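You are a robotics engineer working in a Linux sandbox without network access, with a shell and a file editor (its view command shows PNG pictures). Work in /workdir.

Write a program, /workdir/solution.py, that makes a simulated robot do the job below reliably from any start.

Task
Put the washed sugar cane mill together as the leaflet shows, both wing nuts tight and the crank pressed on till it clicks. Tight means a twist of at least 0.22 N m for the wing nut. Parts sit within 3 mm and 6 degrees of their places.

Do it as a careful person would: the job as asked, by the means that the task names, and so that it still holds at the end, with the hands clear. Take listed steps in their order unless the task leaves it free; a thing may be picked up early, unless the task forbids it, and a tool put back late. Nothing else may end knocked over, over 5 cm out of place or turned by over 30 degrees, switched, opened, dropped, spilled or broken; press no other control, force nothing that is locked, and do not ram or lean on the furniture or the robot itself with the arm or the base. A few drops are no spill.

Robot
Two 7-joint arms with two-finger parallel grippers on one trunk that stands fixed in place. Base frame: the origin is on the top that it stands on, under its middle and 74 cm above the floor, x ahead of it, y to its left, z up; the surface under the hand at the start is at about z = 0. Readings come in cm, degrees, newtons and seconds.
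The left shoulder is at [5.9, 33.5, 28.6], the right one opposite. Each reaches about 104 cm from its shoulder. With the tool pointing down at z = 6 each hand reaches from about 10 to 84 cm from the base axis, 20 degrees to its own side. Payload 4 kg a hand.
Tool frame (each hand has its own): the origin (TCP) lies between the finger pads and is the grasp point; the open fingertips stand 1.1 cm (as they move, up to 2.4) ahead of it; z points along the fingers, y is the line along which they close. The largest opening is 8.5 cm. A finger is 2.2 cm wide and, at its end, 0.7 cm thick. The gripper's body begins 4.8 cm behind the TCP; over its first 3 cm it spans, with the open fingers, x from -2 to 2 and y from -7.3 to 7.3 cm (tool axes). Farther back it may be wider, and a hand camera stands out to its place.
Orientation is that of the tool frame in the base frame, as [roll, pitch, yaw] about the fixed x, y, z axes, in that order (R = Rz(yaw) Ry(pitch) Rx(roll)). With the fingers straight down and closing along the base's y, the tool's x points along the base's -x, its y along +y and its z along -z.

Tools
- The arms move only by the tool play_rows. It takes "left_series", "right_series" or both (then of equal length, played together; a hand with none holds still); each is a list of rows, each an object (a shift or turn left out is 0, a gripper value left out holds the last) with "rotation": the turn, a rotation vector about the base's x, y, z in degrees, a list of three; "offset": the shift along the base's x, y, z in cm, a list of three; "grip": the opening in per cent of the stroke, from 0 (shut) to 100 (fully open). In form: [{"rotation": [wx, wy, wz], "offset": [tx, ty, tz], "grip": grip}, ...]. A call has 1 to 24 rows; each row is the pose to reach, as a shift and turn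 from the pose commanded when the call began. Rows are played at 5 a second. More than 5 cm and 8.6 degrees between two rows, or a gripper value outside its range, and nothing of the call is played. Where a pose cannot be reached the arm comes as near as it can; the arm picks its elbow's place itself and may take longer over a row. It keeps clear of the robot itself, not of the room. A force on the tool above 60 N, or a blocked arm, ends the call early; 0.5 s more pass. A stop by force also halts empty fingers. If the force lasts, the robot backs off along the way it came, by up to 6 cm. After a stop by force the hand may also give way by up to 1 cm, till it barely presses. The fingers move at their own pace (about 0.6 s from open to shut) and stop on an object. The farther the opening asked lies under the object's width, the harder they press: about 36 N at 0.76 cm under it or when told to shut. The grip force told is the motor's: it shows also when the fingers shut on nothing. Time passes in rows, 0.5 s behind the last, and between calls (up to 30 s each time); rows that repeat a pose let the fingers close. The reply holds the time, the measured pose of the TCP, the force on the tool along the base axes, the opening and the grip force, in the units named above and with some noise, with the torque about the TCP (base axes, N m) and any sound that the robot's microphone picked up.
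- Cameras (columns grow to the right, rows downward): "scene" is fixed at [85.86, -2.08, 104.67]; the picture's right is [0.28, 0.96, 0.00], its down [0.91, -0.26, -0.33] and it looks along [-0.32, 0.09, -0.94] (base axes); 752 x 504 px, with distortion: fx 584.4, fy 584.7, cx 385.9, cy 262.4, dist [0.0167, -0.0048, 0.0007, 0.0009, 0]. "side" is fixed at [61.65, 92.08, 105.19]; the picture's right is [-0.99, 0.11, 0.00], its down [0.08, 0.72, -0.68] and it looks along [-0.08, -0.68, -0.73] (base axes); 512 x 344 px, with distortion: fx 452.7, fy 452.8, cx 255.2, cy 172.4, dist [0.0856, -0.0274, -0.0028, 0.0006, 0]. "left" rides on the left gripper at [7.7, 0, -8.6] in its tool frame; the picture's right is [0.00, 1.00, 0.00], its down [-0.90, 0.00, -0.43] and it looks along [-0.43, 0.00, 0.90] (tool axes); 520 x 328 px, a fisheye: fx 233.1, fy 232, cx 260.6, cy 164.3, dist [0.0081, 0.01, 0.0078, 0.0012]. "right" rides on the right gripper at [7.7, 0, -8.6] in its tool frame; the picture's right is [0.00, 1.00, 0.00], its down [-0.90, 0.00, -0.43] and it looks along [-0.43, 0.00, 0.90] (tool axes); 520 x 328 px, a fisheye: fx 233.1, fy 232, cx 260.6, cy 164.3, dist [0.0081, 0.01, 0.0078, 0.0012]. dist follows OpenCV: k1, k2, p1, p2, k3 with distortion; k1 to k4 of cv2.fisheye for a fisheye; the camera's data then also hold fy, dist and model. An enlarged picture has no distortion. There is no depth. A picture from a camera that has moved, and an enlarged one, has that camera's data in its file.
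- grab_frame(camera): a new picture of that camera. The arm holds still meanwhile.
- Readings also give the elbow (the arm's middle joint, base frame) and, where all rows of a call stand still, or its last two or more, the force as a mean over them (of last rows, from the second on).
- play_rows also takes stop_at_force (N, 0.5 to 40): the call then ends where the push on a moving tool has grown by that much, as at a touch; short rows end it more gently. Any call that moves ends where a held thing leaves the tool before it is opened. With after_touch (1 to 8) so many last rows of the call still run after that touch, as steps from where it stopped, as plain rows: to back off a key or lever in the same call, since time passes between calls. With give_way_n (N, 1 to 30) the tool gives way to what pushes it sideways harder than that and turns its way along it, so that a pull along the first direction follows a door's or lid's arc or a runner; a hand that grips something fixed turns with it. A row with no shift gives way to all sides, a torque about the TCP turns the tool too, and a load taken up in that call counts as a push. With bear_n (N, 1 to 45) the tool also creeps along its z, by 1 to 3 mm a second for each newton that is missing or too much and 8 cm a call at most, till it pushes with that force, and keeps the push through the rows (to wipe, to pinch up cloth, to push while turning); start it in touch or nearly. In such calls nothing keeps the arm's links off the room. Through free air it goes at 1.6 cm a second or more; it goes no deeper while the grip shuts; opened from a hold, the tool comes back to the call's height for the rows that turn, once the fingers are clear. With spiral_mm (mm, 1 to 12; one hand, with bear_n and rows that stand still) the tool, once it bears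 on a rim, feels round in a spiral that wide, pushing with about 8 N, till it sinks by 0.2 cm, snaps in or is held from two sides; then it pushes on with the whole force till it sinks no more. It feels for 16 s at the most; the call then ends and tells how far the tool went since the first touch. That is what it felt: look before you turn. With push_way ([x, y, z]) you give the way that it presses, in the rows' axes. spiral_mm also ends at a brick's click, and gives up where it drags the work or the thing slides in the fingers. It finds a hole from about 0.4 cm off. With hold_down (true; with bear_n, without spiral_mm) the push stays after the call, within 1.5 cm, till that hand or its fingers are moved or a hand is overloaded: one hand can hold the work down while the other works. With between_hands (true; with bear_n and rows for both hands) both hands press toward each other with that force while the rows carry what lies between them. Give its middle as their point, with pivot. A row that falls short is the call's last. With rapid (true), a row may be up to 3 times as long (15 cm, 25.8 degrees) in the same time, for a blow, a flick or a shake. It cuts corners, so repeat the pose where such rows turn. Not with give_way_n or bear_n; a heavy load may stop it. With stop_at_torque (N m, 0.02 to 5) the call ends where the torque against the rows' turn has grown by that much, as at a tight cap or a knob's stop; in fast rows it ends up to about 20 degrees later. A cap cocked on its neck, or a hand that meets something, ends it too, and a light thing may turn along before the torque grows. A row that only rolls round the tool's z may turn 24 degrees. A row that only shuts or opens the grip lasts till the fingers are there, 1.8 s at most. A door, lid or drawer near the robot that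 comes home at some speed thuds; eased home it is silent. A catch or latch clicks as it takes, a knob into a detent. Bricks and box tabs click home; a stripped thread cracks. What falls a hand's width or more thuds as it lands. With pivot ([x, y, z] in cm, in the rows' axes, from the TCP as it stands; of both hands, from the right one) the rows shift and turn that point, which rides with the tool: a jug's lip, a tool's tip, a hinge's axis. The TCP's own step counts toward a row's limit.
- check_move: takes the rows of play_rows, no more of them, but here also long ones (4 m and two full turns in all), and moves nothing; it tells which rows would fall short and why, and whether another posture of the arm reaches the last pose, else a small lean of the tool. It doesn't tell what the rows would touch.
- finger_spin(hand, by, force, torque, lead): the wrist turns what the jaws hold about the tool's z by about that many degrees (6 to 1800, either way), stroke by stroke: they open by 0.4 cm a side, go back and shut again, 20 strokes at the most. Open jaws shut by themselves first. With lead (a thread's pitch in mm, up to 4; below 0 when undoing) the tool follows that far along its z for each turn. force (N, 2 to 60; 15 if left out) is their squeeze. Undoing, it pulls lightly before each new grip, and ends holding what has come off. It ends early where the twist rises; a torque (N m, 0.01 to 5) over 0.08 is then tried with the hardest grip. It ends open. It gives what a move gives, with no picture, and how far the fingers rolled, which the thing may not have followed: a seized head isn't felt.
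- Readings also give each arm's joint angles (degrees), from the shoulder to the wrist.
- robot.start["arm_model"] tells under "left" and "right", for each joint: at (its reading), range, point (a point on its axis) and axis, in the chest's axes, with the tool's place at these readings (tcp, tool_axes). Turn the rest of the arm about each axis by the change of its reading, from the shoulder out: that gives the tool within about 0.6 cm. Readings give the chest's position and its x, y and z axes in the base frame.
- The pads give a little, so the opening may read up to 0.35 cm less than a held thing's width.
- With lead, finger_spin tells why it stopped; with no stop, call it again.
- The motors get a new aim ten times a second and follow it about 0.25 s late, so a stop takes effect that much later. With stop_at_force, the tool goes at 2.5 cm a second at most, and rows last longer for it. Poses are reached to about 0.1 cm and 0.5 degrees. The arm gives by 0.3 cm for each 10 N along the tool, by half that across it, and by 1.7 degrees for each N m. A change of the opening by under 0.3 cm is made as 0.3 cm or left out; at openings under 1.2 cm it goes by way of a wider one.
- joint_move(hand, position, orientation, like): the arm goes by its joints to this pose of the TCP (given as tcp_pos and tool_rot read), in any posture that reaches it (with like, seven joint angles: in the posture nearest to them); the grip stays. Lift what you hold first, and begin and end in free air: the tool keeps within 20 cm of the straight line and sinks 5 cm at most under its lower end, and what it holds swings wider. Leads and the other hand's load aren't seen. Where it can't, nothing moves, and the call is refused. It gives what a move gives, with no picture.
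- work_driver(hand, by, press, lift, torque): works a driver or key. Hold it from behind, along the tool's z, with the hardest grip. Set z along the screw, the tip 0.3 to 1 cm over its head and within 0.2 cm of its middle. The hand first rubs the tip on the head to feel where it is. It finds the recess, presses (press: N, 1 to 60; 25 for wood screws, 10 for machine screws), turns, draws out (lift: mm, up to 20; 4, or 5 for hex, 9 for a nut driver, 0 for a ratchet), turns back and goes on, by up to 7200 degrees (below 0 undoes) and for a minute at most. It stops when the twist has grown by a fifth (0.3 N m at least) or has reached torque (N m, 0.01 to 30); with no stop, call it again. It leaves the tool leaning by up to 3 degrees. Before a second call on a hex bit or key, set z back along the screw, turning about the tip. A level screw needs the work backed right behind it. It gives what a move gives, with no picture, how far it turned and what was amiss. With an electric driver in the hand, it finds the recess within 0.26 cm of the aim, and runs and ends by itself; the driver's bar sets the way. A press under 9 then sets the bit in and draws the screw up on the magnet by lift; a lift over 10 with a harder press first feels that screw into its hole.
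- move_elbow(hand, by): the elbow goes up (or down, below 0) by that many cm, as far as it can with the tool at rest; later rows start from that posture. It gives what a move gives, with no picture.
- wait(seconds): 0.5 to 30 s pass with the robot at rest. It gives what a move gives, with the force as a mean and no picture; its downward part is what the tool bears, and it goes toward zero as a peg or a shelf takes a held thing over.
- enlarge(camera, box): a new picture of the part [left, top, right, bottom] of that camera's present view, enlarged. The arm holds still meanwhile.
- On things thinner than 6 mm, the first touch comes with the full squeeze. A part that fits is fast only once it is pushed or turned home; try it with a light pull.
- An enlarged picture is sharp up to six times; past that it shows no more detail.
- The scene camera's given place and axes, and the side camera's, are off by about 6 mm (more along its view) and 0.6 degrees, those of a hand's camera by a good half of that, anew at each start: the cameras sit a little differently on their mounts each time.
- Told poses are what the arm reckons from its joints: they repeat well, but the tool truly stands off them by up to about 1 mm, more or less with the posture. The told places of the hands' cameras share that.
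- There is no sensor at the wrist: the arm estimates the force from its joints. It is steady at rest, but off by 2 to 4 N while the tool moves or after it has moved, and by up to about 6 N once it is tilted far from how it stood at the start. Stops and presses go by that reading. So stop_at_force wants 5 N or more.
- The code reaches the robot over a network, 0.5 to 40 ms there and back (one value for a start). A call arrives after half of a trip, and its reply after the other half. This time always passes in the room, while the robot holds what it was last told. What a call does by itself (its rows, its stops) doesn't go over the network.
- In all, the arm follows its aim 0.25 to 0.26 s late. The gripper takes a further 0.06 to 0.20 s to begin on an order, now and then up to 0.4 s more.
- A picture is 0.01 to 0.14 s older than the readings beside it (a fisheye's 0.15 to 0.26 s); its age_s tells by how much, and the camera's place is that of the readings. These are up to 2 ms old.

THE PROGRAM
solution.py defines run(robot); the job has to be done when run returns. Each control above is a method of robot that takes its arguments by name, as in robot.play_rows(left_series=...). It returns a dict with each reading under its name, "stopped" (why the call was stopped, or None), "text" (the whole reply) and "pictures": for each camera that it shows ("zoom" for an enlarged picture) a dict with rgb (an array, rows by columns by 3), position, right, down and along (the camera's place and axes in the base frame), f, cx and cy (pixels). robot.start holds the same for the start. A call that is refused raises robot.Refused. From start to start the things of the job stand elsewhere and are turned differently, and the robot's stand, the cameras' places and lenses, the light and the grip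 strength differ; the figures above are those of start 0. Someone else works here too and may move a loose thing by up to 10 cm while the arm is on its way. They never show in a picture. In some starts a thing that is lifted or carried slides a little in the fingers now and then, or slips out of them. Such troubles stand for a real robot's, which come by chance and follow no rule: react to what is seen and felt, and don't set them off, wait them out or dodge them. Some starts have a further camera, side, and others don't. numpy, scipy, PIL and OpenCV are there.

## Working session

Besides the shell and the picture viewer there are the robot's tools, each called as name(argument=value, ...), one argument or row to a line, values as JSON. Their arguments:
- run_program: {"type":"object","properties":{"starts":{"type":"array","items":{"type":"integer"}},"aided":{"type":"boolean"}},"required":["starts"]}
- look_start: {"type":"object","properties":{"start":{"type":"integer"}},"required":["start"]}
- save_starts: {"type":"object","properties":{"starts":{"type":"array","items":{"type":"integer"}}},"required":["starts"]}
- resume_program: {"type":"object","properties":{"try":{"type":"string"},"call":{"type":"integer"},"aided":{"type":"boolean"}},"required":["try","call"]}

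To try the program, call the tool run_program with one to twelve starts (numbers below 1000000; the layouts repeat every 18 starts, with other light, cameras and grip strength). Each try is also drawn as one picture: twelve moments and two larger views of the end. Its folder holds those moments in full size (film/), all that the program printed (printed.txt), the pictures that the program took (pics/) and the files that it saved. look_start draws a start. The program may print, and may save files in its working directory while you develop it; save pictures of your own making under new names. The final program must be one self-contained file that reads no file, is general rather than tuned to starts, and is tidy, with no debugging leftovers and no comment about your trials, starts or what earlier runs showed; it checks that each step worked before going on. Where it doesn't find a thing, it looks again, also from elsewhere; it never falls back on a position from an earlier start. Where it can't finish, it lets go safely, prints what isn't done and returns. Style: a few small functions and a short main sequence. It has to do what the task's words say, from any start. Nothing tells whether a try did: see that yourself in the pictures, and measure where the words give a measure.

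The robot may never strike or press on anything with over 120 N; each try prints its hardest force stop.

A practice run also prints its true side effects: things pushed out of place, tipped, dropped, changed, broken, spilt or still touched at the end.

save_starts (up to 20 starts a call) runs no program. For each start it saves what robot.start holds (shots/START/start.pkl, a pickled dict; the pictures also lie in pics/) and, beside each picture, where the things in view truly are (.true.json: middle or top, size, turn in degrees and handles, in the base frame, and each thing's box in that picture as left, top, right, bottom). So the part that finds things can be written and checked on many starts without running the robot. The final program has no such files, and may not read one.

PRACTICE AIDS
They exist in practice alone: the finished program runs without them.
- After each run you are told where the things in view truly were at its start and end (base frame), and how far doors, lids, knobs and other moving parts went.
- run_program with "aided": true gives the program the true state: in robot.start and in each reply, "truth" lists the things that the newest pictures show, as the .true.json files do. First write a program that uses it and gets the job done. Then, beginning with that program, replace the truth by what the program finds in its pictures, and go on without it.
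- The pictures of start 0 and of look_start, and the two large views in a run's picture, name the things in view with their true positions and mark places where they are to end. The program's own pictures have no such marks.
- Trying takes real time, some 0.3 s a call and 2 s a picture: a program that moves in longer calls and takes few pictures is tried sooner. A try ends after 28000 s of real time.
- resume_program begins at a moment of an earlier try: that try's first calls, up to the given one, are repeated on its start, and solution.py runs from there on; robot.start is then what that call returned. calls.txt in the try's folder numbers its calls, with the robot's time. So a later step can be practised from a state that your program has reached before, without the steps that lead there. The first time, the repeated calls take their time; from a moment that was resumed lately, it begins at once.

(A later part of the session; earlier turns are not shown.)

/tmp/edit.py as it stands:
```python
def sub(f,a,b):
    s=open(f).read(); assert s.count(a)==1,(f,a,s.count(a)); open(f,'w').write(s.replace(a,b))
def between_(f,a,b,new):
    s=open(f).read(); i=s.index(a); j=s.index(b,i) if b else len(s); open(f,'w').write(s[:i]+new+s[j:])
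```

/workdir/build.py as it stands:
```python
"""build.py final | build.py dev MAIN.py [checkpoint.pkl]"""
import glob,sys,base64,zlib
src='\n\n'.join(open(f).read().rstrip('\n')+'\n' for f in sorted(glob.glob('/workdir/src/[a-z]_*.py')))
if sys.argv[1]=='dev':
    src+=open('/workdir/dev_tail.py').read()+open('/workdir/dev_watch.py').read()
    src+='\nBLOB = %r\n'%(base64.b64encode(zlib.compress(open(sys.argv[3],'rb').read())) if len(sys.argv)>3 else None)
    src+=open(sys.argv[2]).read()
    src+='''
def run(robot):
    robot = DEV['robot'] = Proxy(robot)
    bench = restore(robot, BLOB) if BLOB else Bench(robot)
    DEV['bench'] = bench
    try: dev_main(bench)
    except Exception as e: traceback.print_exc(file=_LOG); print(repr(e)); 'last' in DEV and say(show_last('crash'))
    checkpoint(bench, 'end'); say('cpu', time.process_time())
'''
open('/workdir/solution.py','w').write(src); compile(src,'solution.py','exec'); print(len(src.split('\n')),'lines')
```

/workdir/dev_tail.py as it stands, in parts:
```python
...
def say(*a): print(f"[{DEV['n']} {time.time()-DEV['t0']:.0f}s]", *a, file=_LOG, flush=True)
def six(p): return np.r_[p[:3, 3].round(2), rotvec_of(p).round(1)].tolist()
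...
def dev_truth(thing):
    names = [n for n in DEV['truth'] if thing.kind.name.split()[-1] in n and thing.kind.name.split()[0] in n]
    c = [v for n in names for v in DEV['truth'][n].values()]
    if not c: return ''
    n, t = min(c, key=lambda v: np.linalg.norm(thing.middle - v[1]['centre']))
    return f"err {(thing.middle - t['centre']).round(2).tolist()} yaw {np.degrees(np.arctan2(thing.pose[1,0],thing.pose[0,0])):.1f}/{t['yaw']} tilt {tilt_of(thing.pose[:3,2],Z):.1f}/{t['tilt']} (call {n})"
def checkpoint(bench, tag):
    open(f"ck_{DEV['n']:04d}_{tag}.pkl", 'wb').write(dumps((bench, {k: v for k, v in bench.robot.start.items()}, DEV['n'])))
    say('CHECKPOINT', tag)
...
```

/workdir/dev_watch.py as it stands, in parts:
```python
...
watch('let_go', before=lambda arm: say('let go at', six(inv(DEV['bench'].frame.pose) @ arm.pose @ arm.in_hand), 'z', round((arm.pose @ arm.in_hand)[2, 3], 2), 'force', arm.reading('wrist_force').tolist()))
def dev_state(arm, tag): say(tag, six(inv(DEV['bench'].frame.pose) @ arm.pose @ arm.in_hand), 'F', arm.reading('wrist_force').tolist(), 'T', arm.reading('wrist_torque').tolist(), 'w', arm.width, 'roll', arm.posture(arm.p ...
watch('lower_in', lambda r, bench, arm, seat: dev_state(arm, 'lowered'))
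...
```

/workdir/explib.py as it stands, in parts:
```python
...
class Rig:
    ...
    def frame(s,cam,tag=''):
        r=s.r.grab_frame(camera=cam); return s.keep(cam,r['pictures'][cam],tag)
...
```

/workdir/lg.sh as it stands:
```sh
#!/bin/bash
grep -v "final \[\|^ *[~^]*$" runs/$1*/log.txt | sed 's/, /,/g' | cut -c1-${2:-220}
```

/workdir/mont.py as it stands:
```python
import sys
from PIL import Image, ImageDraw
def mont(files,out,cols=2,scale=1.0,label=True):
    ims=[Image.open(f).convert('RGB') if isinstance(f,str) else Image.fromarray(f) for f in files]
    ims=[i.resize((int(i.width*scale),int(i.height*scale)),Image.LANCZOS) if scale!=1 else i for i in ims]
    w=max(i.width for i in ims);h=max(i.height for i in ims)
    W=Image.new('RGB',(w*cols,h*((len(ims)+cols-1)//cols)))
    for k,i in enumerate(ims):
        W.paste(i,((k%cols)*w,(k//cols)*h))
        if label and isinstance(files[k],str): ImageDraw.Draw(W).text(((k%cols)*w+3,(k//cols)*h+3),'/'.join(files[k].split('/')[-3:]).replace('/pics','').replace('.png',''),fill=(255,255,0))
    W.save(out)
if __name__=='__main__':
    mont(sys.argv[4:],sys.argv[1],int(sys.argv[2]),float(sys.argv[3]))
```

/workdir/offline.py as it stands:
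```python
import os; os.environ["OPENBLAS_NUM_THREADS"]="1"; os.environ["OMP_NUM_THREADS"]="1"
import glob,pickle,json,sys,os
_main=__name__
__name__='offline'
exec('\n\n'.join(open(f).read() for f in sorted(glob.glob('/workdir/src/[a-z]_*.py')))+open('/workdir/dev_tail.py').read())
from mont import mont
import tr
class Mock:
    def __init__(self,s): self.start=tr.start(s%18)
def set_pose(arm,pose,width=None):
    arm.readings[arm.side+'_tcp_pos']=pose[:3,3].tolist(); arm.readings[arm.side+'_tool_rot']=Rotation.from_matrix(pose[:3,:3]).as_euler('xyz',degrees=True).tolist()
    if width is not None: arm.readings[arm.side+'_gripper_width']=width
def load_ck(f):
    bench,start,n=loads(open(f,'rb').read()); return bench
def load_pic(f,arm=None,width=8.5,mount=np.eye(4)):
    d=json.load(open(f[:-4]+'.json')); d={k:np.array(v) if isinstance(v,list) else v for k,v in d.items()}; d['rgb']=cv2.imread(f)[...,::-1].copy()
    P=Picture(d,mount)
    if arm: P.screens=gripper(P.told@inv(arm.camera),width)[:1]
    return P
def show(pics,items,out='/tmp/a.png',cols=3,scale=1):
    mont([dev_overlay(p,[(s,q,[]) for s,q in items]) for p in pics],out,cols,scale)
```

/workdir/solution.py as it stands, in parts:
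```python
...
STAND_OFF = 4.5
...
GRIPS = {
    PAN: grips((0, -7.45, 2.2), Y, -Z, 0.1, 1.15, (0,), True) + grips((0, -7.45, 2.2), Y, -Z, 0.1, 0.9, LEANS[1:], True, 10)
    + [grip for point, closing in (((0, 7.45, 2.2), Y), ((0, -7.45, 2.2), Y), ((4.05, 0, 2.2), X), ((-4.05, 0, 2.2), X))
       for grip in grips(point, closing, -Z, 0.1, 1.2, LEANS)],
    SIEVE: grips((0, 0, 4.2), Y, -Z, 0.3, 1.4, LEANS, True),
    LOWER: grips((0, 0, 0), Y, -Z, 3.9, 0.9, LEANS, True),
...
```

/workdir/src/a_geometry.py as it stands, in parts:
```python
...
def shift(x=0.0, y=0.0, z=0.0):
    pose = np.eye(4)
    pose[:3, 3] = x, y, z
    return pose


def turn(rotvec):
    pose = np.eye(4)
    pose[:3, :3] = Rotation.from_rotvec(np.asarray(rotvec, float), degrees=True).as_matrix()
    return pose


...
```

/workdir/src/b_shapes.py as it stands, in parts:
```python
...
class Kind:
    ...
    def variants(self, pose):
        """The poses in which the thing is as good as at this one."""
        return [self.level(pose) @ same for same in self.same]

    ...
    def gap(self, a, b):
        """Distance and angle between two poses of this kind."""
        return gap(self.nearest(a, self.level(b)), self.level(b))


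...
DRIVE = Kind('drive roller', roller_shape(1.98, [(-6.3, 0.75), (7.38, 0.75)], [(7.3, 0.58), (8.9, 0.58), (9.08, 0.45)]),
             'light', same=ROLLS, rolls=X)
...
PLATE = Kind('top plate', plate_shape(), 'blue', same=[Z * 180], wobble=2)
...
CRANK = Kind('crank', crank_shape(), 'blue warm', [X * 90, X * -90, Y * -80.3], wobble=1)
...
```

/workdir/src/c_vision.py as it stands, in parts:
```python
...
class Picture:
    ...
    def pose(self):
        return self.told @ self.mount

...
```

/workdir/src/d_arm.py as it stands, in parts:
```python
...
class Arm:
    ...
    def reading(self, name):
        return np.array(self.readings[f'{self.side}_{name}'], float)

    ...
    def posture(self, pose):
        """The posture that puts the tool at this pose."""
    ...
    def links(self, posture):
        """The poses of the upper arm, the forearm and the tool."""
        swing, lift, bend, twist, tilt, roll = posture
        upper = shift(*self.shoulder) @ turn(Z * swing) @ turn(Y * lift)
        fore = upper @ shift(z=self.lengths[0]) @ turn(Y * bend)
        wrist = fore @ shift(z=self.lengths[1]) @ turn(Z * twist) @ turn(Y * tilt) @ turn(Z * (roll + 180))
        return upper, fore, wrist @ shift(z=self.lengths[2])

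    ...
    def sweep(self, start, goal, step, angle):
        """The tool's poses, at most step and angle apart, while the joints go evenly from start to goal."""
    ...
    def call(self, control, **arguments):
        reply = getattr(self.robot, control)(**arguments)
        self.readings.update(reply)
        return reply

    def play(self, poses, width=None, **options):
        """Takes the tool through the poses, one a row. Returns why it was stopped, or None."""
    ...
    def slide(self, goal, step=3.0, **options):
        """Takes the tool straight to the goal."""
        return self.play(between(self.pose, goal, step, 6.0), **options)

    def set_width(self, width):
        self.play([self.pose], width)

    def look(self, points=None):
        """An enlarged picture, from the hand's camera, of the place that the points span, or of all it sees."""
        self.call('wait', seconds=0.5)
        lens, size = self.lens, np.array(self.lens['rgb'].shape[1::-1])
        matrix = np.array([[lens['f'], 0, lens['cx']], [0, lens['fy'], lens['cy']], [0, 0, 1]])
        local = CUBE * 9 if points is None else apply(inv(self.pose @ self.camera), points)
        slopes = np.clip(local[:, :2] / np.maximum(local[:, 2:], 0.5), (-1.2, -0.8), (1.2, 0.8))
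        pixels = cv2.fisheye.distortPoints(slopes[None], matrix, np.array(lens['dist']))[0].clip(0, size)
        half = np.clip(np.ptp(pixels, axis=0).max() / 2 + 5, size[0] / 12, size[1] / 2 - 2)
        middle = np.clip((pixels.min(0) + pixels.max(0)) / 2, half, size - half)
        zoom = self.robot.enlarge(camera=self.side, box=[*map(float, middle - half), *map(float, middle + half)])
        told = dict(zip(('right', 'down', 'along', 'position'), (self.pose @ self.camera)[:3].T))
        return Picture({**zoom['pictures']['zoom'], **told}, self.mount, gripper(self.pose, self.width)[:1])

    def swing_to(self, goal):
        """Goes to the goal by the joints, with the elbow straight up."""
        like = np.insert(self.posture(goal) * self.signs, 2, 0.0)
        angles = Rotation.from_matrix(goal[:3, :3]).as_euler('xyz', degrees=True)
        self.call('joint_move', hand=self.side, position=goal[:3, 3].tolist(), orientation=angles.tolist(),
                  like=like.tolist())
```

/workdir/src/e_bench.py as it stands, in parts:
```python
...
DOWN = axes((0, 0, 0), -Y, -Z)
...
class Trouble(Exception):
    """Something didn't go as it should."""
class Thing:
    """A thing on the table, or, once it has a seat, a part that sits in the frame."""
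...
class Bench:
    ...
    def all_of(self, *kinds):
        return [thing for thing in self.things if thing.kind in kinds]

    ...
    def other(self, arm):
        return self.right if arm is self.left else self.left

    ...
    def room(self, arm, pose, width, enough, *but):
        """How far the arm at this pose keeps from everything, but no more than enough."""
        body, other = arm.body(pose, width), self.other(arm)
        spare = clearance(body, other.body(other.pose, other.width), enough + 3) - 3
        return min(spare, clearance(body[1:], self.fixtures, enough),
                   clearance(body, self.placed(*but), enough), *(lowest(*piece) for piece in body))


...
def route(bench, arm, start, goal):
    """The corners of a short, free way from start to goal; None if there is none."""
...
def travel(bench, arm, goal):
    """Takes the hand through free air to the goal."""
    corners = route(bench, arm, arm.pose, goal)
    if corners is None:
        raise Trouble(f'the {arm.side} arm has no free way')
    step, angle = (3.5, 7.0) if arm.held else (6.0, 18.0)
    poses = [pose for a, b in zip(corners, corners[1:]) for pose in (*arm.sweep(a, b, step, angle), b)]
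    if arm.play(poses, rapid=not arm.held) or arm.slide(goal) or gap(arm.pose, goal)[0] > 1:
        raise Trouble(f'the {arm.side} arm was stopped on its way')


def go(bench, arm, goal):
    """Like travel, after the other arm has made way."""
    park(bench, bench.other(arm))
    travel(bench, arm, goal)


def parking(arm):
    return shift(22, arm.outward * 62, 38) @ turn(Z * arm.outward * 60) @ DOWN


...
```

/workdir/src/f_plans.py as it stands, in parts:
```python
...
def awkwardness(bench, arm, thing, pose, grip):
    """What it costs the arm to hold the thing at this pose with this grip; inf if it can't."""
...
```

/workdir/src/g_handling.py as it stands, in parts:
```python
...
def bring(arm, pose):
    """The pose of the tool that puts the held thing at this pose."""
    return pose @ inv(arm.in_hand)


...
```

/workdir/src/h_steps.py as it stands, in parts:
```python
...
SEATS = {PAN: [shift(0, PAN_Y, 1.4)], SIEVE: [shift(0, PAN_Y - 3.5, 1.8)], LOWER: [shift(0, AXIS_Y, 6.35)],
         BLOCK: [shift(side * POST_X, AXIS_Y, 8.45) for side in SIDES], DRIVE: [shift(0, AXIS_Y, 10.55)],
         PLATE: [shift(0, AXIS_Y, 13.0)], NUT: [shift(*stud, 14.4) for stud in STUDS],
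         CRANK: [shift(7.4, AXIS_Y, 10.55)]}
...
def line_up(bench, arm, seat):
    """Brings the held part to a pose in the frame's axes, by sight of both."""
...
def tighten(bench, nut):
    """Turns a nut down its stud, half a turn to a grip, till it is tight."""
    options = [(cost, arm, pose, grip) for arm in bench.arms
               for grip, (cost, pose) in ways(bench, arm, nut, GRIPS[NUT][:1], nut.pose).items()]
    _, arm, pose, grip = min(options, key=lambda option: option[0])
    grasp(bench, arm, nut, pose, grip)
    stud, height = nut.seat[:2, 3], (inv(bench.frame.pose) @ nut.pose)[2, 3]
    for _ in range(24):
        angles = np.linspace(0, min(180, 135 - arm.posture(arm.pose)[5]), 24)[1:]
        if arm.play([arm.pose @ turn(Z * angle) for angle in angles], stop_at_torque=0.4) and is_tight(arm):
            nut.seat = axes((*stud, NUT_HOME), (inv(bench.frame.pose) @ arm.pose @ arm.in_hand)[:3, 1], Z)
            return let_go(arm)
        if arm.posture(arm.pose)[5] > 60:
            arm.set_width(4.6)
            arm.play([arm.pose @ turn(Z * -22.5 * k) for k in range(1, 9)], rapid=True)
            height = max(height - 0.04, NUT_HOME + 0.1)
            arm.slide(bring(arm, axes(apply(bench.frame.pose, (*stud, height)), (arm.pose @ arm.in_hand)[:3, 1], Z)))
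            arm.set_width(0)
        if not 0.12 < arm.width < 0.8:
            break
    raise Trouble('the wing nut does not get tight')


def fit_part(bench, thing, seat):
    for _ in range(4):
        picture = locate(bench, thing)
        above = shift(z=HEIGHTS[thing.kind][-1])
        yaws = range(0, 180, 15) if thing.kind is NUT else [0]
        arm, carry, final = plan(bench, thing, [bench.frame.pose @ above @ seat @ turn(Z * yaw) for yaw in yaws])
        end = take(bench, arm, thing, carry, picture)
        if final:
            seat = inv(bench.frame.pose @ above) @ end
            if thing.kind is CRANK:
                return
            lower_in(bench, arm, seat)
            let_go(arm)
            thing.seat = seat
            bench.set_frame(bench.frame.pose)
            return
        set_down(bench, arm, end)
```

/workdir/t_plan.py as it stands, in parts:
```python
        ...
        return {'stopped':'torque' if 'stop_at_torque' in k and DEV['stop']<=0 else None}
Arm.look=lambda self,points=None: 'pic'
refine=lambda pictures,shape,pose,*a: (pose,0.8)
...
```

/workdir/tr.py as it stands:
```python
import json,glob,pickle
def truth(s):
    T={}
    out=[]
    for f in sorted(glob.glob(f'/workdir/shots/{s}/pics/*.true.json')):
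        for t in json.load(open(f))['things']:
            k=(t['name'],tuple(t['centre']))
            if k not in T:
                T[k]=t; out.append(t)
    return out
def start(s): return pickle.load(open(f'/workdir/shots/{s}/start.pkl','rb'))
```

```bash
cd /workdir && python3 - <<'E'
exec(open('/workdir/offline.py').read())
for f in sorted(glob.glob('runs/024_start4/ck*'))+sorted(glob.glob('runs/017_start4/ck*')):
    b=load_ck(f)
    for a in b.arms: print(f[-16:],a.side,a.reading('joint angles'),a.reading('elbow'),(a.posture(a.pose)*a.signs).round())
print(tr.start(4)['arm_model']['left']['range'])
E
```

```text
4/ck_0551_on.pkl left [  4.7  65.   10.9 103.7 -90.2 100.1 -11.3] [44.1  30.38 46.31] [ -3.  65. 103. -86.  91. -12.]
4/ck_0551_on.pkl right [-56.8   2.3   5.   90.9  -0.3  86.9   1.7] [  6.51 -34.7   70.61] [-61.   2.  91.  -0.  87.   1.]
ck_0646_nuts.pkl left [ 72.7  60.3  89.6  70.9 -61.6  98.9  54.8] [18.09 -1.91 48.88] [39. 37. 69.  0. 74. 15.]
ck_0646_nuts.pkl right [-56.7   2.2   5.   90.9  -0.3  86.9   1.7] [  6.51 -34.7   70.61] [-61.   2.  91.  -0.  87.   1.]
/ck_0679_end.pkl left [ 79.6  80.3  95.2 120.5 -86.3  60.4  13.7] [14.7  -7.71 35.09] [  32.   36.  119.   71.   27. -127.]
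/ck_0679_end.pkl right [-56.7   2.3   5.   90.9  -0.3  86.9   1.7] [  6.51 -34.7   70.61] [-61.   2.  91.  -0.  87.   1.]
k_0178_block.pkl left [-95.5   4.3 -37.1  89.7   2.7  87.   -1.9] [ 5.12 35.71 70.6 ] [-61.   2.  91.   0.  87.   1.]
k_0178_block.pkl right [ -1.7  34.5 -43.3  89.5  25.9  65.  -34.6] [ 29.52 -34.41  63.49] [ 25.  28.  91.   0.  60. -13.]
k_0206_block.pkl left [-95.5   4.2 -37.   89.7   2.7  87.   -1.8] [ 5.12 35.71 70.6 ] [-61.   2.  91.   0.  87.   1.]
k_0206_block.pkl right [ 12.1  40.1 -44.4  80.3  28.7  71.3 -46.6] [ 32.29 -28.1   61.  ] [ 37.  33.  81.   0.  66. -25.]
_0237_roller.pkl left [ 22.   55.4 -53.   63.7  42.2  80.7   7.3] [38.21 20.79 52.91] [44. 45. 65.  1. 71. 32.]
_0237_roller.pkl right [-79.9   3.1 -19.6  90.1   1.   86.9   0.2] [  5.8 -35.1  70.6] [-61.   2.  91.  -0.  87.   1.]
/ck_0267_end.pkl left [-87.9   3.6 -28.7  90.1   1.9  86.8  -0.9] [ 5.5 35.3 70.6] [-61.   2.  91.   0.  87.   1.]
/ck_0267_end.pkl right [ 16.7  41.  -39.7  79.8  35.1  77.3  41.5] [ 32.41 -25.8   60.61] [39. 35. 81. 11. 70. 60.]
k_0267_plate.pkl left [-87.9   3.6 -28.7  90.1   1.9  86.8  -0.9] [ 5.5 35.3 70.6] [-61.   2.  91.   0.  87.   1.]
k_0267_plate.pkl right [ 16.7  41.  -39.7  79.8  35.1  77.3  41.5] [ 32.41 -25.8   60.61] [39. 35. 81. 11. 70. 60.]
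[[-175.0, 175.0], [-126.0, 126.0], [-175.0, 175.0], [2.0, 145.0], [-175.0, 175.0], [-117.0, 117.0], [-175.0, 175.0]]
```

View /workdir/runs/024_start4/film.png

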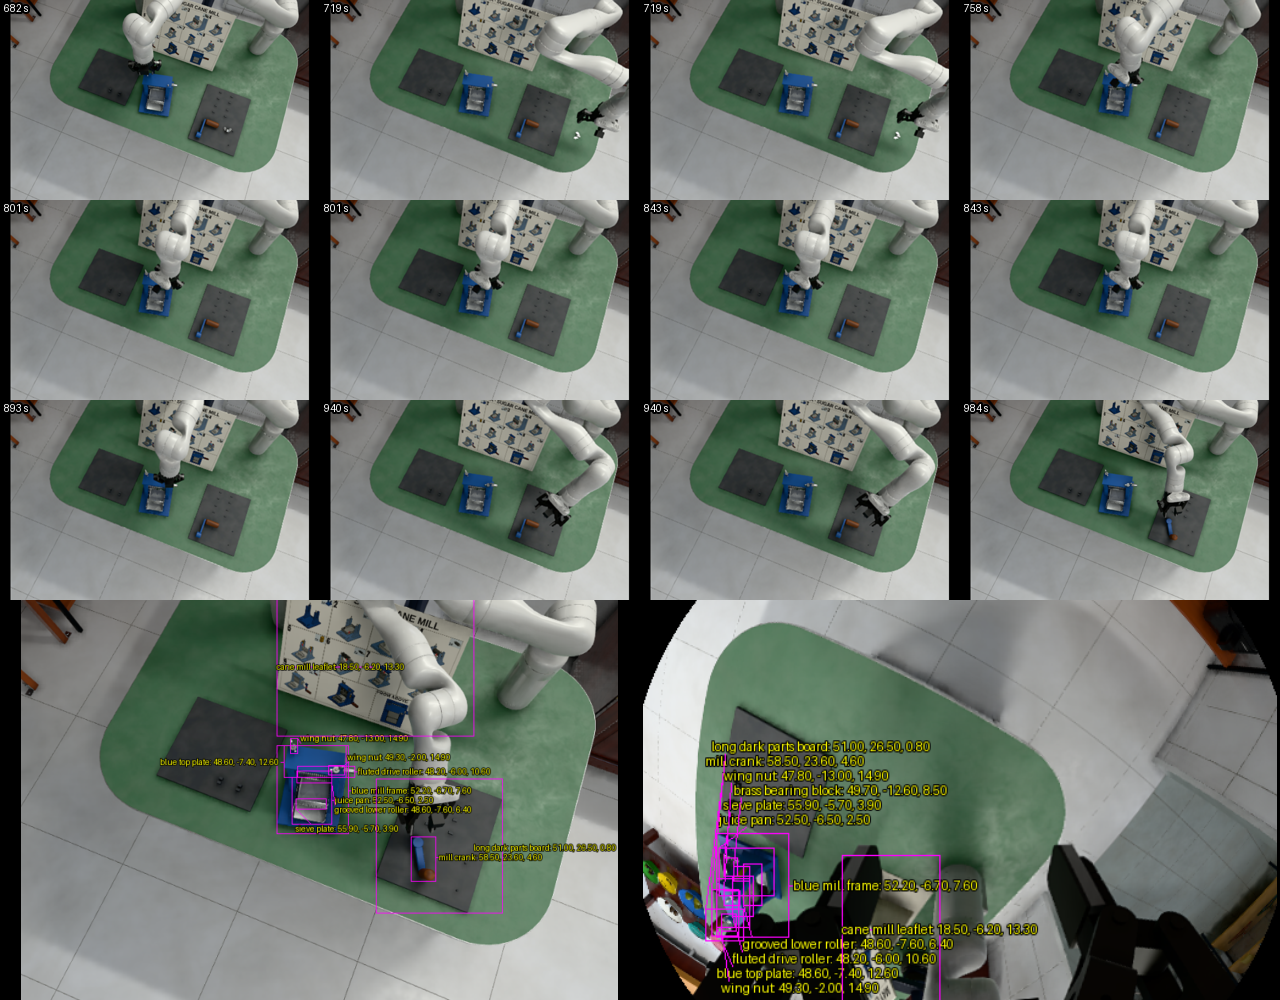

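```bash
cd /workdir && cat > /tmp/m.py <<'E'
def dev_main(bench):
    arm=bench.left; r=bench.robot
    def st(tag):
        e=arm.links(arm.posture(arm.pose))[1][:3,3]
        say(tag,arm.reading('joint angles').round().tolist(),(arm.posture(arm.pose)*arm.signs).round().tolist(),'elbow off',(arm.reading('elbow')-e).round(1).tolist(),arm.readings['time_s'], six(arm.pose)[:3])
    st('start'); start=arm.pose
    arm.call('move_elbow',hand='left',by=20); st('elbow')
    goal=shift(49.3,-2,22)@DOWN
    corners=route(bench,arm,arm.pose,goal); say(len(corners))
    poses=[pose for a, b in zip(corners, corners[1:]) for pose in (*arm.sweep(a, b, 6, 18), b)]
    for k in range(0,len(poses),3): arm.play(poses[k:k+3],rapid=True); st('chunk')
    arm.call('move_elbow',hand='left',by=40); st('elbow')
    arm.call('move_elbow',hand='left',by=40); st('elbow')
    for c in corners[::-1][1:]: arm.swing_to(c); st('swing')
    for c in corners[1:]: arm.swing_to(c); st('swing')
    for c in route(bench,arm,arm.pose,parking(arm))[1:]: arm.swing_to(c); st('swing')
    for c in route(bench,arm,arm.pose,goal)[1:]: arm.swing_to(c); st('swing')
    arm.swing_to(shift(z=2)@arm.pose); st('short')
    arm.swing_to(arm.pose@turn(Z*150)); st('roll')
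E
python3 build.py dev /tmp/m.py runs/024_start4/ck_0551_on.pkl
```

```text
1553 lines
```

resume_program(
  try="024_start4",
  call=551,
  aided=true,
)

```text
start 4: the program ran to its end; ended at 797 s after 18 calls; force stops 0; side effects: none; picture: runs/025_start4/film.png
truly, at the start (base frame, cm): blue mill frame middle [52.2, -6.7, 7.6], turned 102.0 degrees; juice pan middle [50.5, -40.3, 1.9], turned 90.0 degrees; sieve plate middle [58.0, -27.0, 2.9], turned 90.0 degrees; grooved lower roller middle [47.5, 25.5, 2.8], turned 179.0 degrees; fluted drive roller middle [40.0, 26.9, 2.8], turned -180.0 degrees; brass bearing block middle [54.3, -46.8, 1.6], turned 79.0 degrees; brass bearing block middle [52.3, -24.7, 2.4], turned 112.0 degrees; blue top plate middle [38.8, -28.2, 1.6], turned 137.0 degrees; wing nut middle [55.3, 31.5, 1.6], turned -87.0 degrees; wing nut middle [56.9, 41.3, 0.8], turned 154.0 degrees; mill crank middle [59.1, 22.3, 2.1], turned 180.0 degrees; long dark parts board middle [51.0, 26.5, 0.8], turned 90.0 degrees; wide dark parts board middle [50.5, -32.5, 0.9], turned 90.0 degrees; cane mill leaflet middle [19.2, -6.0, 13.3], turned 91.0 degrees
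truly, at the end (base frame, cm): blue mill frame middle [52.2, -6.7, 7.6], turned 102.0 degrees; juice pan middle [52.5, -6.5, 2.5], turned 102.0 degrees; sieve plate middle [55.9, -5.7, 3.9], turned 102.0 degrees; grooved lower roller middle [48.6, -7.6, 6.4], turned 13.0 degrees; fluted drive roller middle [48.2, -6.0, 10.6], turned 12.0 degrees; brass bearing block middle [49.7, -12.6, 8.5], turned 102.0 degrees; blue top plate middle [48.6, -7.4, 12.6], turned -77.0 degrees; wing nut middle [49.3, -2.0, 15.5], turned -20.0 degrees; wing nut middle [47.8, -13.0, 14.9], turned -138.0 degrees; mill crank middle [59.1, 22.3, 2.1], turned 180.0 degrees; cane mill leaflet middle [19.2, -6.0, 13.3], turned 91.0 degrees; long dark parts board middle [51.0, 26.5, 0.8], turned 90.0 degrees; wide dark parts board middle [50.5, -32.5, 0.9], turned 90.0 degrees
```

```bash
cd /workdir && ./lg.sh 025 260
```

```text
[551 38s] start [5.0,65.0,11.0,104.0,-90.0,100.0,-11.0] [-3.0,65.0,103.0,-86.0,91.0,-12.0] elbow off [0.1,-4.4,-0.3] 753.3 [49.47,4.13,15.83]
[552 38s]     move_elbow left hand out of reach,approached as far as the arm can: row 1
[552 38s] elbow [5.0,65.0,11.0,104.0,-90.0,100.0,-11.0] [-3.0,65.0,103.0,-86.0,91.0,-12.0] elbow off [0.1,-4.3,-0.4] 754.2 [49.46,4.09,15.81]
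[552 39s] 4
[553 40s] chunk [10.0,57.0,13.0,102.0,-81.0,99.0,-16.0] [2.0,56.0,101.0,-76.0,90.0,-18.0] elbow off [-0.2,-4.5,-0.4] 755.9 [45.33,1.67,19.85]
[554 40s] chunk [26.0,50.0,18.0,87.0,-56.0,95.0,-19.0] [16.0,49.0,87.0,-48.0,86.0,-26.0] elbow off [-1.4,-5.0,-0.5] 757.2 [38.3,0.02,17.55]
[555 41s] chunk [42.0,42.0,24.0,74.0,-32.0,87.0,-23.0] [30.0,41.0,74.0,-19.0,82.0,-33.0] elbow off [-2.6,-5.1,-0.7] 758.3 [42.75,0.58,19.09]
[556 42s] chunk [55.0,38.0,31.0,65.0,-19.0,82.0,-26.0] [39.0,36.0,64.0,0.0,80.0,-39.0] elbow off [-3.6,-5.3,-1.0] 759.5 [49.31,-2.1,25.98]
[557 42s] chunk [55.0,39.0,30.0,70.0,-19.0,75.0,-25.0] [39.0,37.0,70.0,-0.0,73.0,-39.0] elbow off [-3.8,-5.4,-1.0] 760.4 [49.21,-1.96,22.0]
[558 43s]     move_elbow left hand out of reach,approached as far as the arm can: row 1
[558 43s] elbow [49.0,38.0,20.0,70.0,-12.0,74.0,-30.0] [39.0,37.0,70.0,-0.0,73.0,-39.0] elbow off [-2.4,-3.3,-0.4] 761.6 [49.22,-1.96,22.0]
[559 43s]     move_elbow left hand out of reach,approached as far as the arm can: row 1
[559 43s] elbow [49.0,38.0,20.0,70.0,-13.0,74.0,-30.0] [39.0,37.0,70.0,-0.0,73.0,-39.0] elbow off [-2.4,-3.3,-0.4] 762.5 [49.22,-1.95,22.0]
[560 44s] swing [39.0,36.0,0.0,64.0,0.0,80.0,-39.0] [39.0,36.0,65.0,-0.0,79.0,-39.0] elbow off [0.4,0.5,0.0] 764.1 [49.33,-1.99,26.02]
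[561 47s] swing [-3.0,59.0,0.0,106.0,-86.0,91.0,-15.0] [-3.0,59.0,105.0,-86.0,91.0,-16.0] elbow off [-0.1,0.6,0.0] 769.1 [49.42,4.08,19.81]
[562 47s] swing [-3.0,65.0,-0.0,103.0,-85.0,91.0,-12.0] [-3.0,65.0,103.0,-86.0,91.0,-12.0] elbow off [-0.0,0.7,0.1] 770.1 [49.5,4.1,15.78]
[563 48s] swing [-2.0,59.0,1.0,105.0,-86.0,92.0,-15.0] [-3.0,59.0,105.0,-86.0,91.0,-16.0] elbow off [-0.0,0.3,0.1] 771.1 [49.47,4.12,19.8]
[564 49s] swing [39.0,36.0,1.0,64.0,-1.0,80.0,-38.0] [39.0,36.0,64.0,-0.0,80.0,-39.0] elbow off [0.3,0.3,-0.0] 776.1 [49.31,-2.0,25.98]
[565 49s] swing [39.0,38.0,0.0,69.0,-1.0,74.0,-38.0] [39.0,38.0,69.0,-0.0,74.0,-39.0] elbow off [0.3,0.4,-0.0] 777.2 [49.34,-2.04,21.99]
[566 52s] swing [-54.0,2.0,8.0,91.0,-0.0,87.0,2.0] [-61.0,2.0,91.0,-0.0,87.0,1.0] elbow off [-0.2,0.2,-0.0] 782.5 [21.98,61.99,37.97]
[567 54s] swing [39.0,38.0,0.0,69.0,0.0,74.0,-39.0] [39.0,38.0,69.0,0.0,74.0,-39.0] elbow off [0.4,0.5,-0.0] 787.8 [49.31,-2.05,21.98]
[568 54s] short [39.0,37.0,0.0,67.0,0.0,77.0,-39.0] [39.0,37.0,67.0,0.0,77.0,-39.0] elbow off [0.3,0.5,-0.0] 788.7 [49.25,-2.02,24.03]
[569 57s] roll [37.0,37.0,-3.0,67.0,2.0,76.0,110.0] [39.0,37.0,67.0,0.0,76.0,111.0] elbow off [0.8,1.0,-0.1] 796.9 [49.26,-2.02,24.06]
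[569 57s] CHECKPOINT end
[569 57s] cpu 2.618444299
```

```bash
cd /workdir && python3 - <<'E'
exec(open('/tmp/edit.py').read())
sub('src/d_arm.py','''    def look(self''','''    def raise_elbow(self):
        """Puts the elbow back up if it has wandered aside."""
        if np.linalg.norm(self.reading('elbow') - self.links(self.posture(self.pose))[1][:3, 3]) > 7:
            self.call('move_elbow', hand=self.side, by=40)

    def look(self''')
sub('src/e_bench.py','''    if arm.play(poses, rapid=not arm.held) or arm.slide(goal) or gap(arm.pose, goal)[0] > 1:
        raise Trouble(f'the {arm.side} arm was stopped on its way')
''','''    for part in (*(poses[k:k + 20] for k in range(0, len(poses), 20)), [goal]):
        arm.raise_elbow()
        if arm.play(part, rapid=not arm.held) or gap(arm.pose, part[-1])[0] > 1.5:
            raise Trouble(f'the {arm.side} arm was stopped on its way')
''')
sub('src/h_steps.py',"min(180, 135 - arm","min(180, 90 - arm")
sub('src/h_steps.py',"arm.posture(arm.pose)[5] > 60:","arm.posture(arm.pose)[5] > 45:")
sub('src/h_steps.py',"            height = max(","            arm.raise_elbow()\n            height = max(")
sub('src/h_steps.py','''def fit_part(''','''def hold_mill(bench, arm):
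    """Steadies the mill by its top plate."""
    plate = bench.all_of(PLATE)[0]
    options = [(cost - 20 * bench.room(arm, pose @ grip.pose, grip.opening, 4, *bench.things), pose @ grip.pose, grip)
               for variant in PLATE.variants(plate.pose) for grip in GRIPS[PLATE]
               for cost, pose in [(awkwardness(bench, arm, plate, variant, grip), variant)]]
    _, tool, grip = min(options, key=lambda option: option[0])
    arm.set_width(grip.opening)
    travel(bench, arm, tool @ shift(z=-STAND_OFF))
    arm.slide(tool, stop_at_force=7)
    arm.set_width(0)
    if abs(arm.width - grip.width) > grip.play:
        raise Trouble('the top plate is not between the fingers')


def fit_part(''')
sub('t_plan.py',"Arm.look=","Arm.raise_elbow=lambda self: None\nArm.look=")
sub('dev_watch.py',"def dev_state","def dev_elbow(arm): return round(float(np.linalg.norm(arm.reading('elbow') - arm.links(arm.posture(arm.pose))[1][:3, 3])), 1)\ndef dev_state")
sub('dev_watch.py',"arm.readings['time_s'])","'elbow', dev_elbow(arm), arm.readings['time_s'])")
E
cat > /tmp/m.py <<'E'
def dev_main(bench):
    crank=bench.all_of(CRANK)[0]; seat=SEATS[CRANK][0]
    fit_part(bench,crank,seat); checkpoint(bench,'crank')
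    arm=[a for a in bench.arms if a.held][0]; other=bench.other(arm)
    go(bench,arm,bring(arm,bench.frame.pose@shift(x=3.5)@seat)); dev_state(arm,'before')
    hold_mill(bench,other); say('holder',other.posture(other.pose).round(),other.reading('wrist_force'))
    line_up(bench,arm,shift(x=2.6)@seat); dev_state(arm,'lined'); checkpoint(bench,'lined')
    arm.slide(bring(arm,bench.frame.pose@seat),0.5,stop_at_force=7); dev_state(arm,'touch')
    bench.robot.grab_frame(camera=arm.side); say(dev_truth(Thing(CRANK,arm.pose@arm.in_hand)),dev_truth(bench.all_of(DRIVE)[0]))
    arm.play([arm.pose]*3,bear_n=30,spiral_mm=3,push_way=(-bench.frame.pose[:3,0]).tolist()); dev_state(arm,'pressed'); say(other.reading('wrist_force'))
    bench.robot.grab_frame(camera=arm.side); say(dev_truth(Thing(CRANK,arm.pose@arm.in_hand)),dev_truth(bench.all_of(DRIVE)[0]),dev_truth(bench.frame))
E
python3 build.py dev /tmp/m.py runs/024_start4/ck_0646_nuts.pkl
```

```text
1569 lines
```

resume_program(
  try="024_start4",
  call=646,
  aided=true,
)

```text
start 4: the program ran to its end; ended at 1033 s after 60 calls; force stops 0; side effects: mill top is still touched; mill crank is still touched; picture: runs/026_start4/film.png
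truly, at the start (base frame, cm): blue mill frame middle [52.2, -6.7, 7.6], turned 102.0 degrees; juice pan middle [50.5, -40.3, 1.9], turned 90.0 degrees; sieve plate middle [58.0, -27.0, 2.9], turned 90.0 degrees; grooved lower roller middle [47.5, 25.5, 2.8], turned 179.0 degrees; fluted drive roller middle [40.0, 26.9, 2.8], turned -180.0 degrees; brass bearing block middle [54.3, -46.8, 1.6], turned 79.0 degrees; brass bearing block middle [52.3, -24.7, 2.4], turned 112.0 degrees; blue top plate middle [38.8, -28.2, 1.6], turned 137.0 degrees; wing nut middle [55.3, 31.5, 1.6], turned -87.0 degrees; wing nut middle [56.9, 41.3, 0.8], turned 154.0 degrees; mill crank middle [59.1, 22.3, 2.1], turned 180.0 degrees; long dark parts board middle [51.0, 26.5, 0.8], turned 90.0 degrees; wide dark parts board middle [50.5, -32.5, 0.9], turned 90.0 degrees; cane mill leaflet middle [19.2, -6.0, 13.3], turned 91.0 degrees
truly, at the end (base frame, cm): blue mill frame middle [52.2, -6.7, 7.6], turned 102.0 degrees; juice pan middle [52.5, -6.5, 2.5], turned 102.0 degrees; sieve plate middle [55.9, -5.7, 3.9], turned 102.0 degrees; grooved lower roller middle [48.6, -7.6, 6.4], turned 13.0 degrees; fluted drive roller middle [48.3, -6.2, 10.6], turned 12.0 degrees; brass bearing block middle [49.7, -12.6, 8.5], turned 102.0 degrees; blue top plate middle [48.6, -7.4, 12.6], turned -77.0 degrees; wing nut middle [49.3, -2.0, 14.9], turned -53.0 degrees; wing nut middle [47.8, -13.0, 14.9], turned -138.0 degrees; mill crank middle [46.0, 3.9, 6.8], turned -168.0 degrees; long dark parts board middle [51.0, 26.5, 0.8], turned 90.0 degrees; cane mill leaflet middle [19.2, -6.0, 13.3], turned 91.0 degrees; wide dark parts board middle [50.5, -32.5, 0.9], turned 90.0 degrees
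```

```bash
cd /workdir && ./lg.sh 026 260
```

```text
[648 167s]     move_elbow left hand out of reach,approached as far as the arm can: row 1
[652 172s] sightings crank [(3.28,0.95),(3.28,0.95),(3.28,0.95),(1.13,0.28),(1.08,0.25),(0.75,0.17)] err [-0.02,-0.03,0.02] yaw 90.2/180.0 tilt 89.7/90 (call 652)
[652 174s] plan crank left grip 21 final False pick [15.0,55.0,94.0,-53.0,58.0,-35.0] put [17.0,52.0,96.0,-66.0,52.0,125.0] [54.67,21.29,1.0]
[655 177s]     move_elbow left hand out of reach,approached as far as the arm can: row 1
[658 179s]    grasp ['crank'] moved [-0.02,-0.0,-0.02,-0.2,0.3,-0.1] share 0.91 fig 2 err [-0.05,-0.04,-0.01] yaw 90.1/180.0 tilt 90.0/90 (call 658)
[661 181s]    shut to 2.59 [-0.8,-1.5,1.4]
[662 182s] taken crank width 2.59 force 35.7 [-0.5,-3.6,-0.3] in hand [0.0,0.0,-0.0,-0.0,0.0,-0.0]
[667 190s] let go at [26.75,-8.44,0.93,-50.4,-68.6,-59.7] z 0.92 force [-0.1,-0.6,0.7]
[674 196s] sightings crank [(3.13,0.88),(1.86,0.52),(1.53,0.3),(0.97,0.25),(0.95,0.2),(0.89,0.21)] err [0.01,-0.01,0.04] yaw 33.8/30.0 tilt 80.4/10 (call 674)
[674 196s] plan crank left grip 0 final True pick [-30.0,42.0,117.0,82.0,26.0,-137.0] put [-12.0,38.0,123.0,-98.0,45.0,-24.0] [46.93,-0.25,10.54]
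[677 201s]     move_elbow left hand out of reach,approached as far as the arm can: row 1
[680 204s]    grasp ['crank'] moved [0.01,0.02,-0.02,0.0,0.4,0.0] share 0.77 fig 4 err [0.02,0.02,0.02] yaw 32.5/30.0 tilt 80.0/10 (call 680)
[683 207s]    shut to 2.55 [-0.4,-0.7,-2.1]
[685 208s]    held ['crank'] moved [-0.07,-0.01,-0.0,-0.0,-0.1,0.1] share 0.76 fig 5 err [0.07,0.02,0.02] yaw 33.7/30.0 tilt 79.9/10 (call 685)
[685 208s]    held ['crank'] moved [-0.04,-0.01,0.26,-0.0,-1.8,0.2] share 0.8 fig 6 err [0.1,0.04,0.15] yaw 33.2/30.0 tilt 78.2/10 (call 685)
[686 209s] taken crank width 2.55 force 36.3 [-0.2,0.9,-4.3] in hand [0.06,-0.01,0.04,0.1,-0.1,-0.1]
[686 209s] CHECKPOINT crank
[687 213s]     move_elbow left hand out of reach,approached as far as the arm can: row 1
[689 219s]     move_elbow left hand out of reach,approached as far as the arm can: row 1
[691 221s] before [11.03,3.77,10.45,0.1,0.2,0.3] F [-1.0,-1.4,1.2] T [0.42,-0.17,0.19] w 2.55 roll -21.0 elbow 6.1 1008.5
[696 232s]    shut to 5.6 [0.8,2.0,-1.0]
[696 232s] holder [ 31.  34.  90.   0.  56. 108.] [ 0.8  2.  -1. ]
[698 235s]    see_frame ['frame'] moved [-0.03,0.06,-0.02,-0.0,0.1,-0.0] share 0.83 fig 7 
[698 235s]    held ['crank'] moved [0.0,0.01,0.04,-0.1,-0.1,0.1] share 0.77 fig 8 err [-0.05,0.05,-0.05] yaw 102.9/-105.0 tilt 0.3/91 (call 696)
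[698 235s]    held ['crank'] moved [-0.01,0.0,0.05,-0.1,-1.2,-0.0] share 0.84 fig 9 err [-0.03,-0.02,0.0] yaw 102.7/-104.0 tilt 1.4/91 (call 698)
[701 240s]    see_frame ['frame'] moved [0.01,-0.05,-0.01,-0.0,0.1,-0.1] share 0.84 fig 10 
[701 240s]    held ['crank'] moved [0.01,0.0,0.0,-0.0,-0.1,0.0] share 0.77 fig 11 err [-0.07,0.0,0.04] yaw 102.3/-130.0 tilt 0.3/90 (call 701)
[701 240s]    held ['crank'] moved [-0.01,-0.0,0.01,-0.0,-1.2,-0.1] share 0.85 fig 12 err [-0.05,-0.05,-0.01] yaw 102.2/-130.0 tilt 1.0/90 (call 701)
[702 243s] lined [10.04,3.76,10.53,-0.3,-0.2,-0.0] F [-1.6,-1.7,-0.5] T [0.23,-0.24,0.17] w 2.55 roll -22.0 elbow 6.2 1022.8
[702 243s] CHECKPOINT lined
[703 246s] touch [7.45,3.75,10.55,0.1,-0.1,0.1] F [0.4,1.1,-0.8] T [0.13,0.03,0.0] w 2.55 roll -24.0 elbow 6.6 1024.5
[704 247s] err [-0.03,0.03,-0.0] yaw 102.6/-118.0 tilt 0.2/90 (call 704) err [0.01,-0.11,-0.06] yaw 102.4/12.0 tilt 0.1/90 (call 702)
[705 262s]     play_rows the left tool went since the first touch: [0.07,-0.14,0.06] heard: snap stopped in row 3 (left hand): it sank and bears again,or is held from two sides; the commanded pose is now the measured one
[705 262s] pressed [7.26,3.75,10.51,1.2,-1.6,-0.4] F [0.0,-3.0,-2.4] T [0.29,-0.19,0.1] w 2.55 roll -30.0 elbow 6.4 1032.8
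[705 262s] [ 2.1  2.7 -0.9]
[706 262s] err [-0.04,0.04,0.08] yaw 102.0/-168.0 tilt 2.1/90 (call 706) err [0.01,-0.11,-0.06] yaw 102.4/12.0 tilt 0.1/90 (call 702) err [-0.01,0.04,0.14] yaw 102.4/102.0 tilt 0.1/0 (call 706)
[706 262s] CHECKPOINT end
[706 262s] cpu 10.990787122
```

```bash
cd /workdir && cat > /tmp/m.py <<'E'
def dev_main(bench):
    seat=SEATS[CRANK][0]
    arm=[a for a in bench.arms if a.held][0]; other=bench.other(arm); way=bench.frame.pose[:3,0]
    def tru(): bench.robot.grab_frame(camera=arm.side); say(dev_truth(Thing(CRANK,arm.pose@arm.in_hand)),dev_truth(bench.all_of(DRIVE)[0]),dev_truth(bench.frame))
    arm.slide(bring(arm,bench.frame.pose@shift(x=0.5)@seat),0.5,stop_at_force=7); dev_state(arm,'touch')
    for k in range(16):
        r=arm.call('play_rows',**{arm.side+'_series':[{'offset':(-0.1*way).tolist()}]*3}); dev_state(arm,'step'); 
        if 'snap' in r['text']: say(list(r.keys())); say(r['text'][-600:]); break
    tru()
    arm.set_width(4); dev_state(arm,'open'); tru(); arm.set_width(0); dev_state(arm,'shut')
    arm.slide(shift(*way*1.2)@arm.pose,0.1,stop_at_force=8); dev_state(arm,'pulled'); tru()
    arm.set_width(4); dev_state(arm,'open'); tru()
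E
python3 build.py dev /tmp/m.py runs/026_start4/ck_0702_lined.pkl
```

```text
1570 lines
```

resume_program(
  try="026_start4",
  call=702,
  aided=true,
)

```text
start 4: the program ran to its end; ended at 1048 s after 25 calls; force stops 0; side effects: mill top is still touched; picture: runs/027_start4/film.png
truly, at the start (base frame, cm): blue mill frame middle [52.2, -6.7, 7.6], turned 102.0 degrees; juice pan middle [50.5, -40.3, 1.9], turned 90.0 degrees; sieve plate middle [58.0, -27.0, 2.9], turned 90.0 degrees; grooved lower roller middle [47.5, 25.5, 2.8], turned 179.0 degrees; fluted drive roller middle [40.0, 26.9, 2.8], turned -180.0 degrees; brass bearing block middle [54.3, -46.8, 1.6], turned 79.0 degrees; brass bearing block middle [52.3, -24.7, 2.4], turned 112.0 degrees; blue top plate middle [38.8, -28.2, 1.6], turned 137.0 degrees; wing nut middle [55.3, 31.5, 1.6], turned -87.0 degrees; wing nut middle [56.9, 41.3, 0.8], turned 154.0 degrees; mill crank middle [59.1, 22.3, 2.1], turned 180.0 degrees; long dark parts board middle [51.0, 26.5, 0.8], turned 90.0 degrees; wide dark parts board middle [50.5, -32.5, 0.9], turned 90.0 degrees; cane mill leaflet middle [19.2, -6.0, 13.3], turned 91.0 degrees
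truly, at the end (base frame, cm): blue mill frame middle [52.2, -6.7, 7.6], turned 102.0 degrees; juice pan middle [52.5, -6.5, 2.5], turned 102.0 degrees; sieve plate middle [55.9, -5.7, 3.9], turned 102.0 degrees; grooved lower roller middle [48.6, -7.6, 6.4], turned 13.0 degrees; fluted drive roller middle [48.3, -6.3, 10.6], turned 13.0 degrees; brass bearing block middle [49.7, -12.6, 8.5], turned 103.0 degrees; blue top plate middle [48.6, -7.4, 12.6], turned -77.0 degrees; wing nut middle [49.3, -2.0, 14.9], turned -53.0 degrees; wing nut middle [47.8, -13.0, 14.9], turned -138.0 degrees; mill crank middle [46.0, 4.2, 5.8], turned -77.0 degrees; long dark parts board middle [51.0, 26.5, 0.8], turned 90.0 degrees; cane mill leaflet middle [19.2, -6.0, 13.3], turned 91.0 degrees; wide dark parts board middle [50.5, -32.5, 0.9], turned 90.0 degrees
```

```bash
cd /workdir && ./lg.sh 027 600
```

```text
[703 46s] touch [7.88,3.79,10.56,0.1,0.5,-0.1] F [-0.9,-1.6,-1.1] T [0.13,-0.15,0.08] w 2.55 roll -23.0 elbow 6.6 1024.3
[704 48s] step [7.8,3.76,10.57,0.1,0.4,-0.1] F [-0.2,-0.5,-2.0] T [0.05,-0.09,-0.04] w 2.55 roll -23.0 elbow 6.6 1025.5
[705 49s] step [7.76,3.74,10.51,0.1,0.2,0.0] F [-0.6,0.0,-1.1] T [0.33,-0.09,0.08] w 2.55 roll -24.0 elbow 6.5 1026.6
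[706 51s] step [7.62,3.72,10.56,0.1,0.2,-0.1] F [-0.6,1.0,0.6] T [0.32,-0.04,0.05] w 2.55 roll -24.0 elbow 6.6 1027.8
[707 53s] step [7.49,3.81,10.55,0.1,0.1,0.0] F [-0.1,-0.3,-0.3] T [0.37,0.02,0.0] w 2.55 roll -24.0 elbow 6.6 1028.9
[708 54s] step [7.45,3.78,10.53,0.1,0.0,0.0] F [-1.1,0.4,-0.6] T [0.32,-0.14,0.13] w 2.55 roll -24.0 elbow 6.6 1030.1
[709 56s] step [7.42,3.72,10.57,0.2,-0.1,0.2] F [-1.9,1.4,-0.8] T [0.4,-0.07,0.2] w 2.55 roll -25.0 elbow 6.5 1031.2
[710 58s] step [7.42,3.73,10.55,0.1,-0.1,0.2] F [-1.9,2.7,0.4] T [0.38,-0.1,0.2] w 2.55 roll -24.0 elbow 6.6 1032.3
[711 59s] step [7.41,3.73,10.55,0.2,-0.1,0.3] F [-2.5,4.3,-0.4] T [0.36,-0.1,0.17] w 2.55 roll -24.0 elbow 6.6 1033.5
[712 61s] step [7.41,3.72,10.55,0.2,-0.1,0.3] F [-3.4,6.1,0.0] T [0.36,-0.11,0.16] w 2.55 roll -24.0 elbow 6.6 1034.6
[713 62s] step [7.41,3.7,10.54,0.2,-0.2,0.3] F [-4.2,7.9,0.4] T [0.36,-0.08,0.14] w 2.55 roll -25.0 elbow 6.6 1035.8
[714 64s] step [7.4,3.71,10.52,0.2,-0.3,0.4] F [-4.5,10.0,1.1] T [0.36,-0.1,0.14] w 2.55 roll -25.0 elbow 6.6 1036.9
[715 66s] step [7.4,3.7,10.52,0.2,-0.3,0.3] F [-5.3,11.9,2.0] T [0.41,-0.1,0.13] w 2.55 roll -25.0 elbow 6.5 1038.0
[716 68s] step [7.39,3.69,10.51,0.2,-0.4,0.3] F [-6.2,13.6,2.6] T [0.42,-0.04,0.11] w 2.55 roll -25.0 elbow 6.5 1039.2
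[717 69s] step [7.39,3.68,10.5,0.2,-0.5,0.3] F [-7.1,15.5,3.4] T [0.45,-0.08,0.08] w 2.55 roll -25.0 elbow 6.5 1040.3
[718 71s] step [7.38,3.7,10.5,0.2,-0.6,0.3] F [-7.2,17.3,4.0] T [0.45,-0.02,0.08] w 2.55 roll -25.0 elbow 6.6 1041.5
[719 73s] step [7.28,3.69,10.48,0.2,-0.7,0.4] F [-7.6,18.4,4.4] T [0.48,0.0,0.08] w 2.55 roll -26.0 elbow 6.6 1042.6
[720 74s] err [0.03,0.02,-0.02] yaw 102.8/-161.0 tilt 0.8/90 (call 718) err [0.01,-0.01,-0.06] yaw 102.4/12.0 tilt 0.1/90 (call 706) err [-0.01,0.04,0.14] yaw 102.4/102.0 tilt 0.1/0 (call 720)
[721 76s] open [7.29,3.74,10.5,0.2,-0.7,0.4] F [-1.4,-1.0,0.3] T [0.08,-0.15,0.11] w 3.95 roll -25.0 elbow 6.5 1044.5
[722 77s] err [-0.02,0.02,-0.0] yaw 102.8/-161.0 tilt 0.7/90 (call 718) err [0.01,-0.01,-0.06] yaw 102.4/12.0 tilt 0.1/90 (call 706) err [-0.01,0.04,0.14] yaw 102.4/102.0 tilt 0.1/0 (call 722)
[723 78s]    shut to 2.45 [-1.1,-1.0,0.1]
[723 78s] shut [7.29,3.74,10.49,0.2,-0.7,0.4] F [-1.1,-1.0,0.1] T [0.05,-0.17,0.09] w 2.45 roll -25.0 elbow 6.5 1045.6
[724 80s]     play_rows stopped in row 2 (left hand): FORCE
[724 80s] pulled [7.28,3.74,10.52,0.1,-0.3,0.1] F [-0.1,-0.8,1.0] T [0.35,-0.08,0.01] w 2.45 roll -25.0 elbow 6.6 1046.6
[725 80s] err [0.01,-0.01,-0.02] yaw 102.6/-161.0 tilt 0.3/90 (call 718) err [0.01,-0.01,-0.06] yaw 102.4/12.0 tilt 0.1/90 (call 706) err [-0.01,0.04,0.14] yaw 102.4/102.0 tilt 0.1/0 (call 725)
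[726 82s] open [7.28,3.74,10.53,-0.0,0.2,0.1] F [-0.2,-1.7,1.9] T [0.41,-0.06,0.02] w 3.99 roll -24.0 elbow 6.6 1047.5
[727 82s] err [0.03,-0.04,-0.04] yaw 102.5/-161.0 tilt 0.2/90 (call 718) err [0.01,-0.01,-0.06] yaw 102.4/12.0 tilt 0.1/90 (call 706) err [-0.01,0.04,0.14] yaw 102.4/102.0 tilt 0.1/0 (call 727)
[727 82s] CHECKPOINT end
[727 82s] cpu 1.511877877
```

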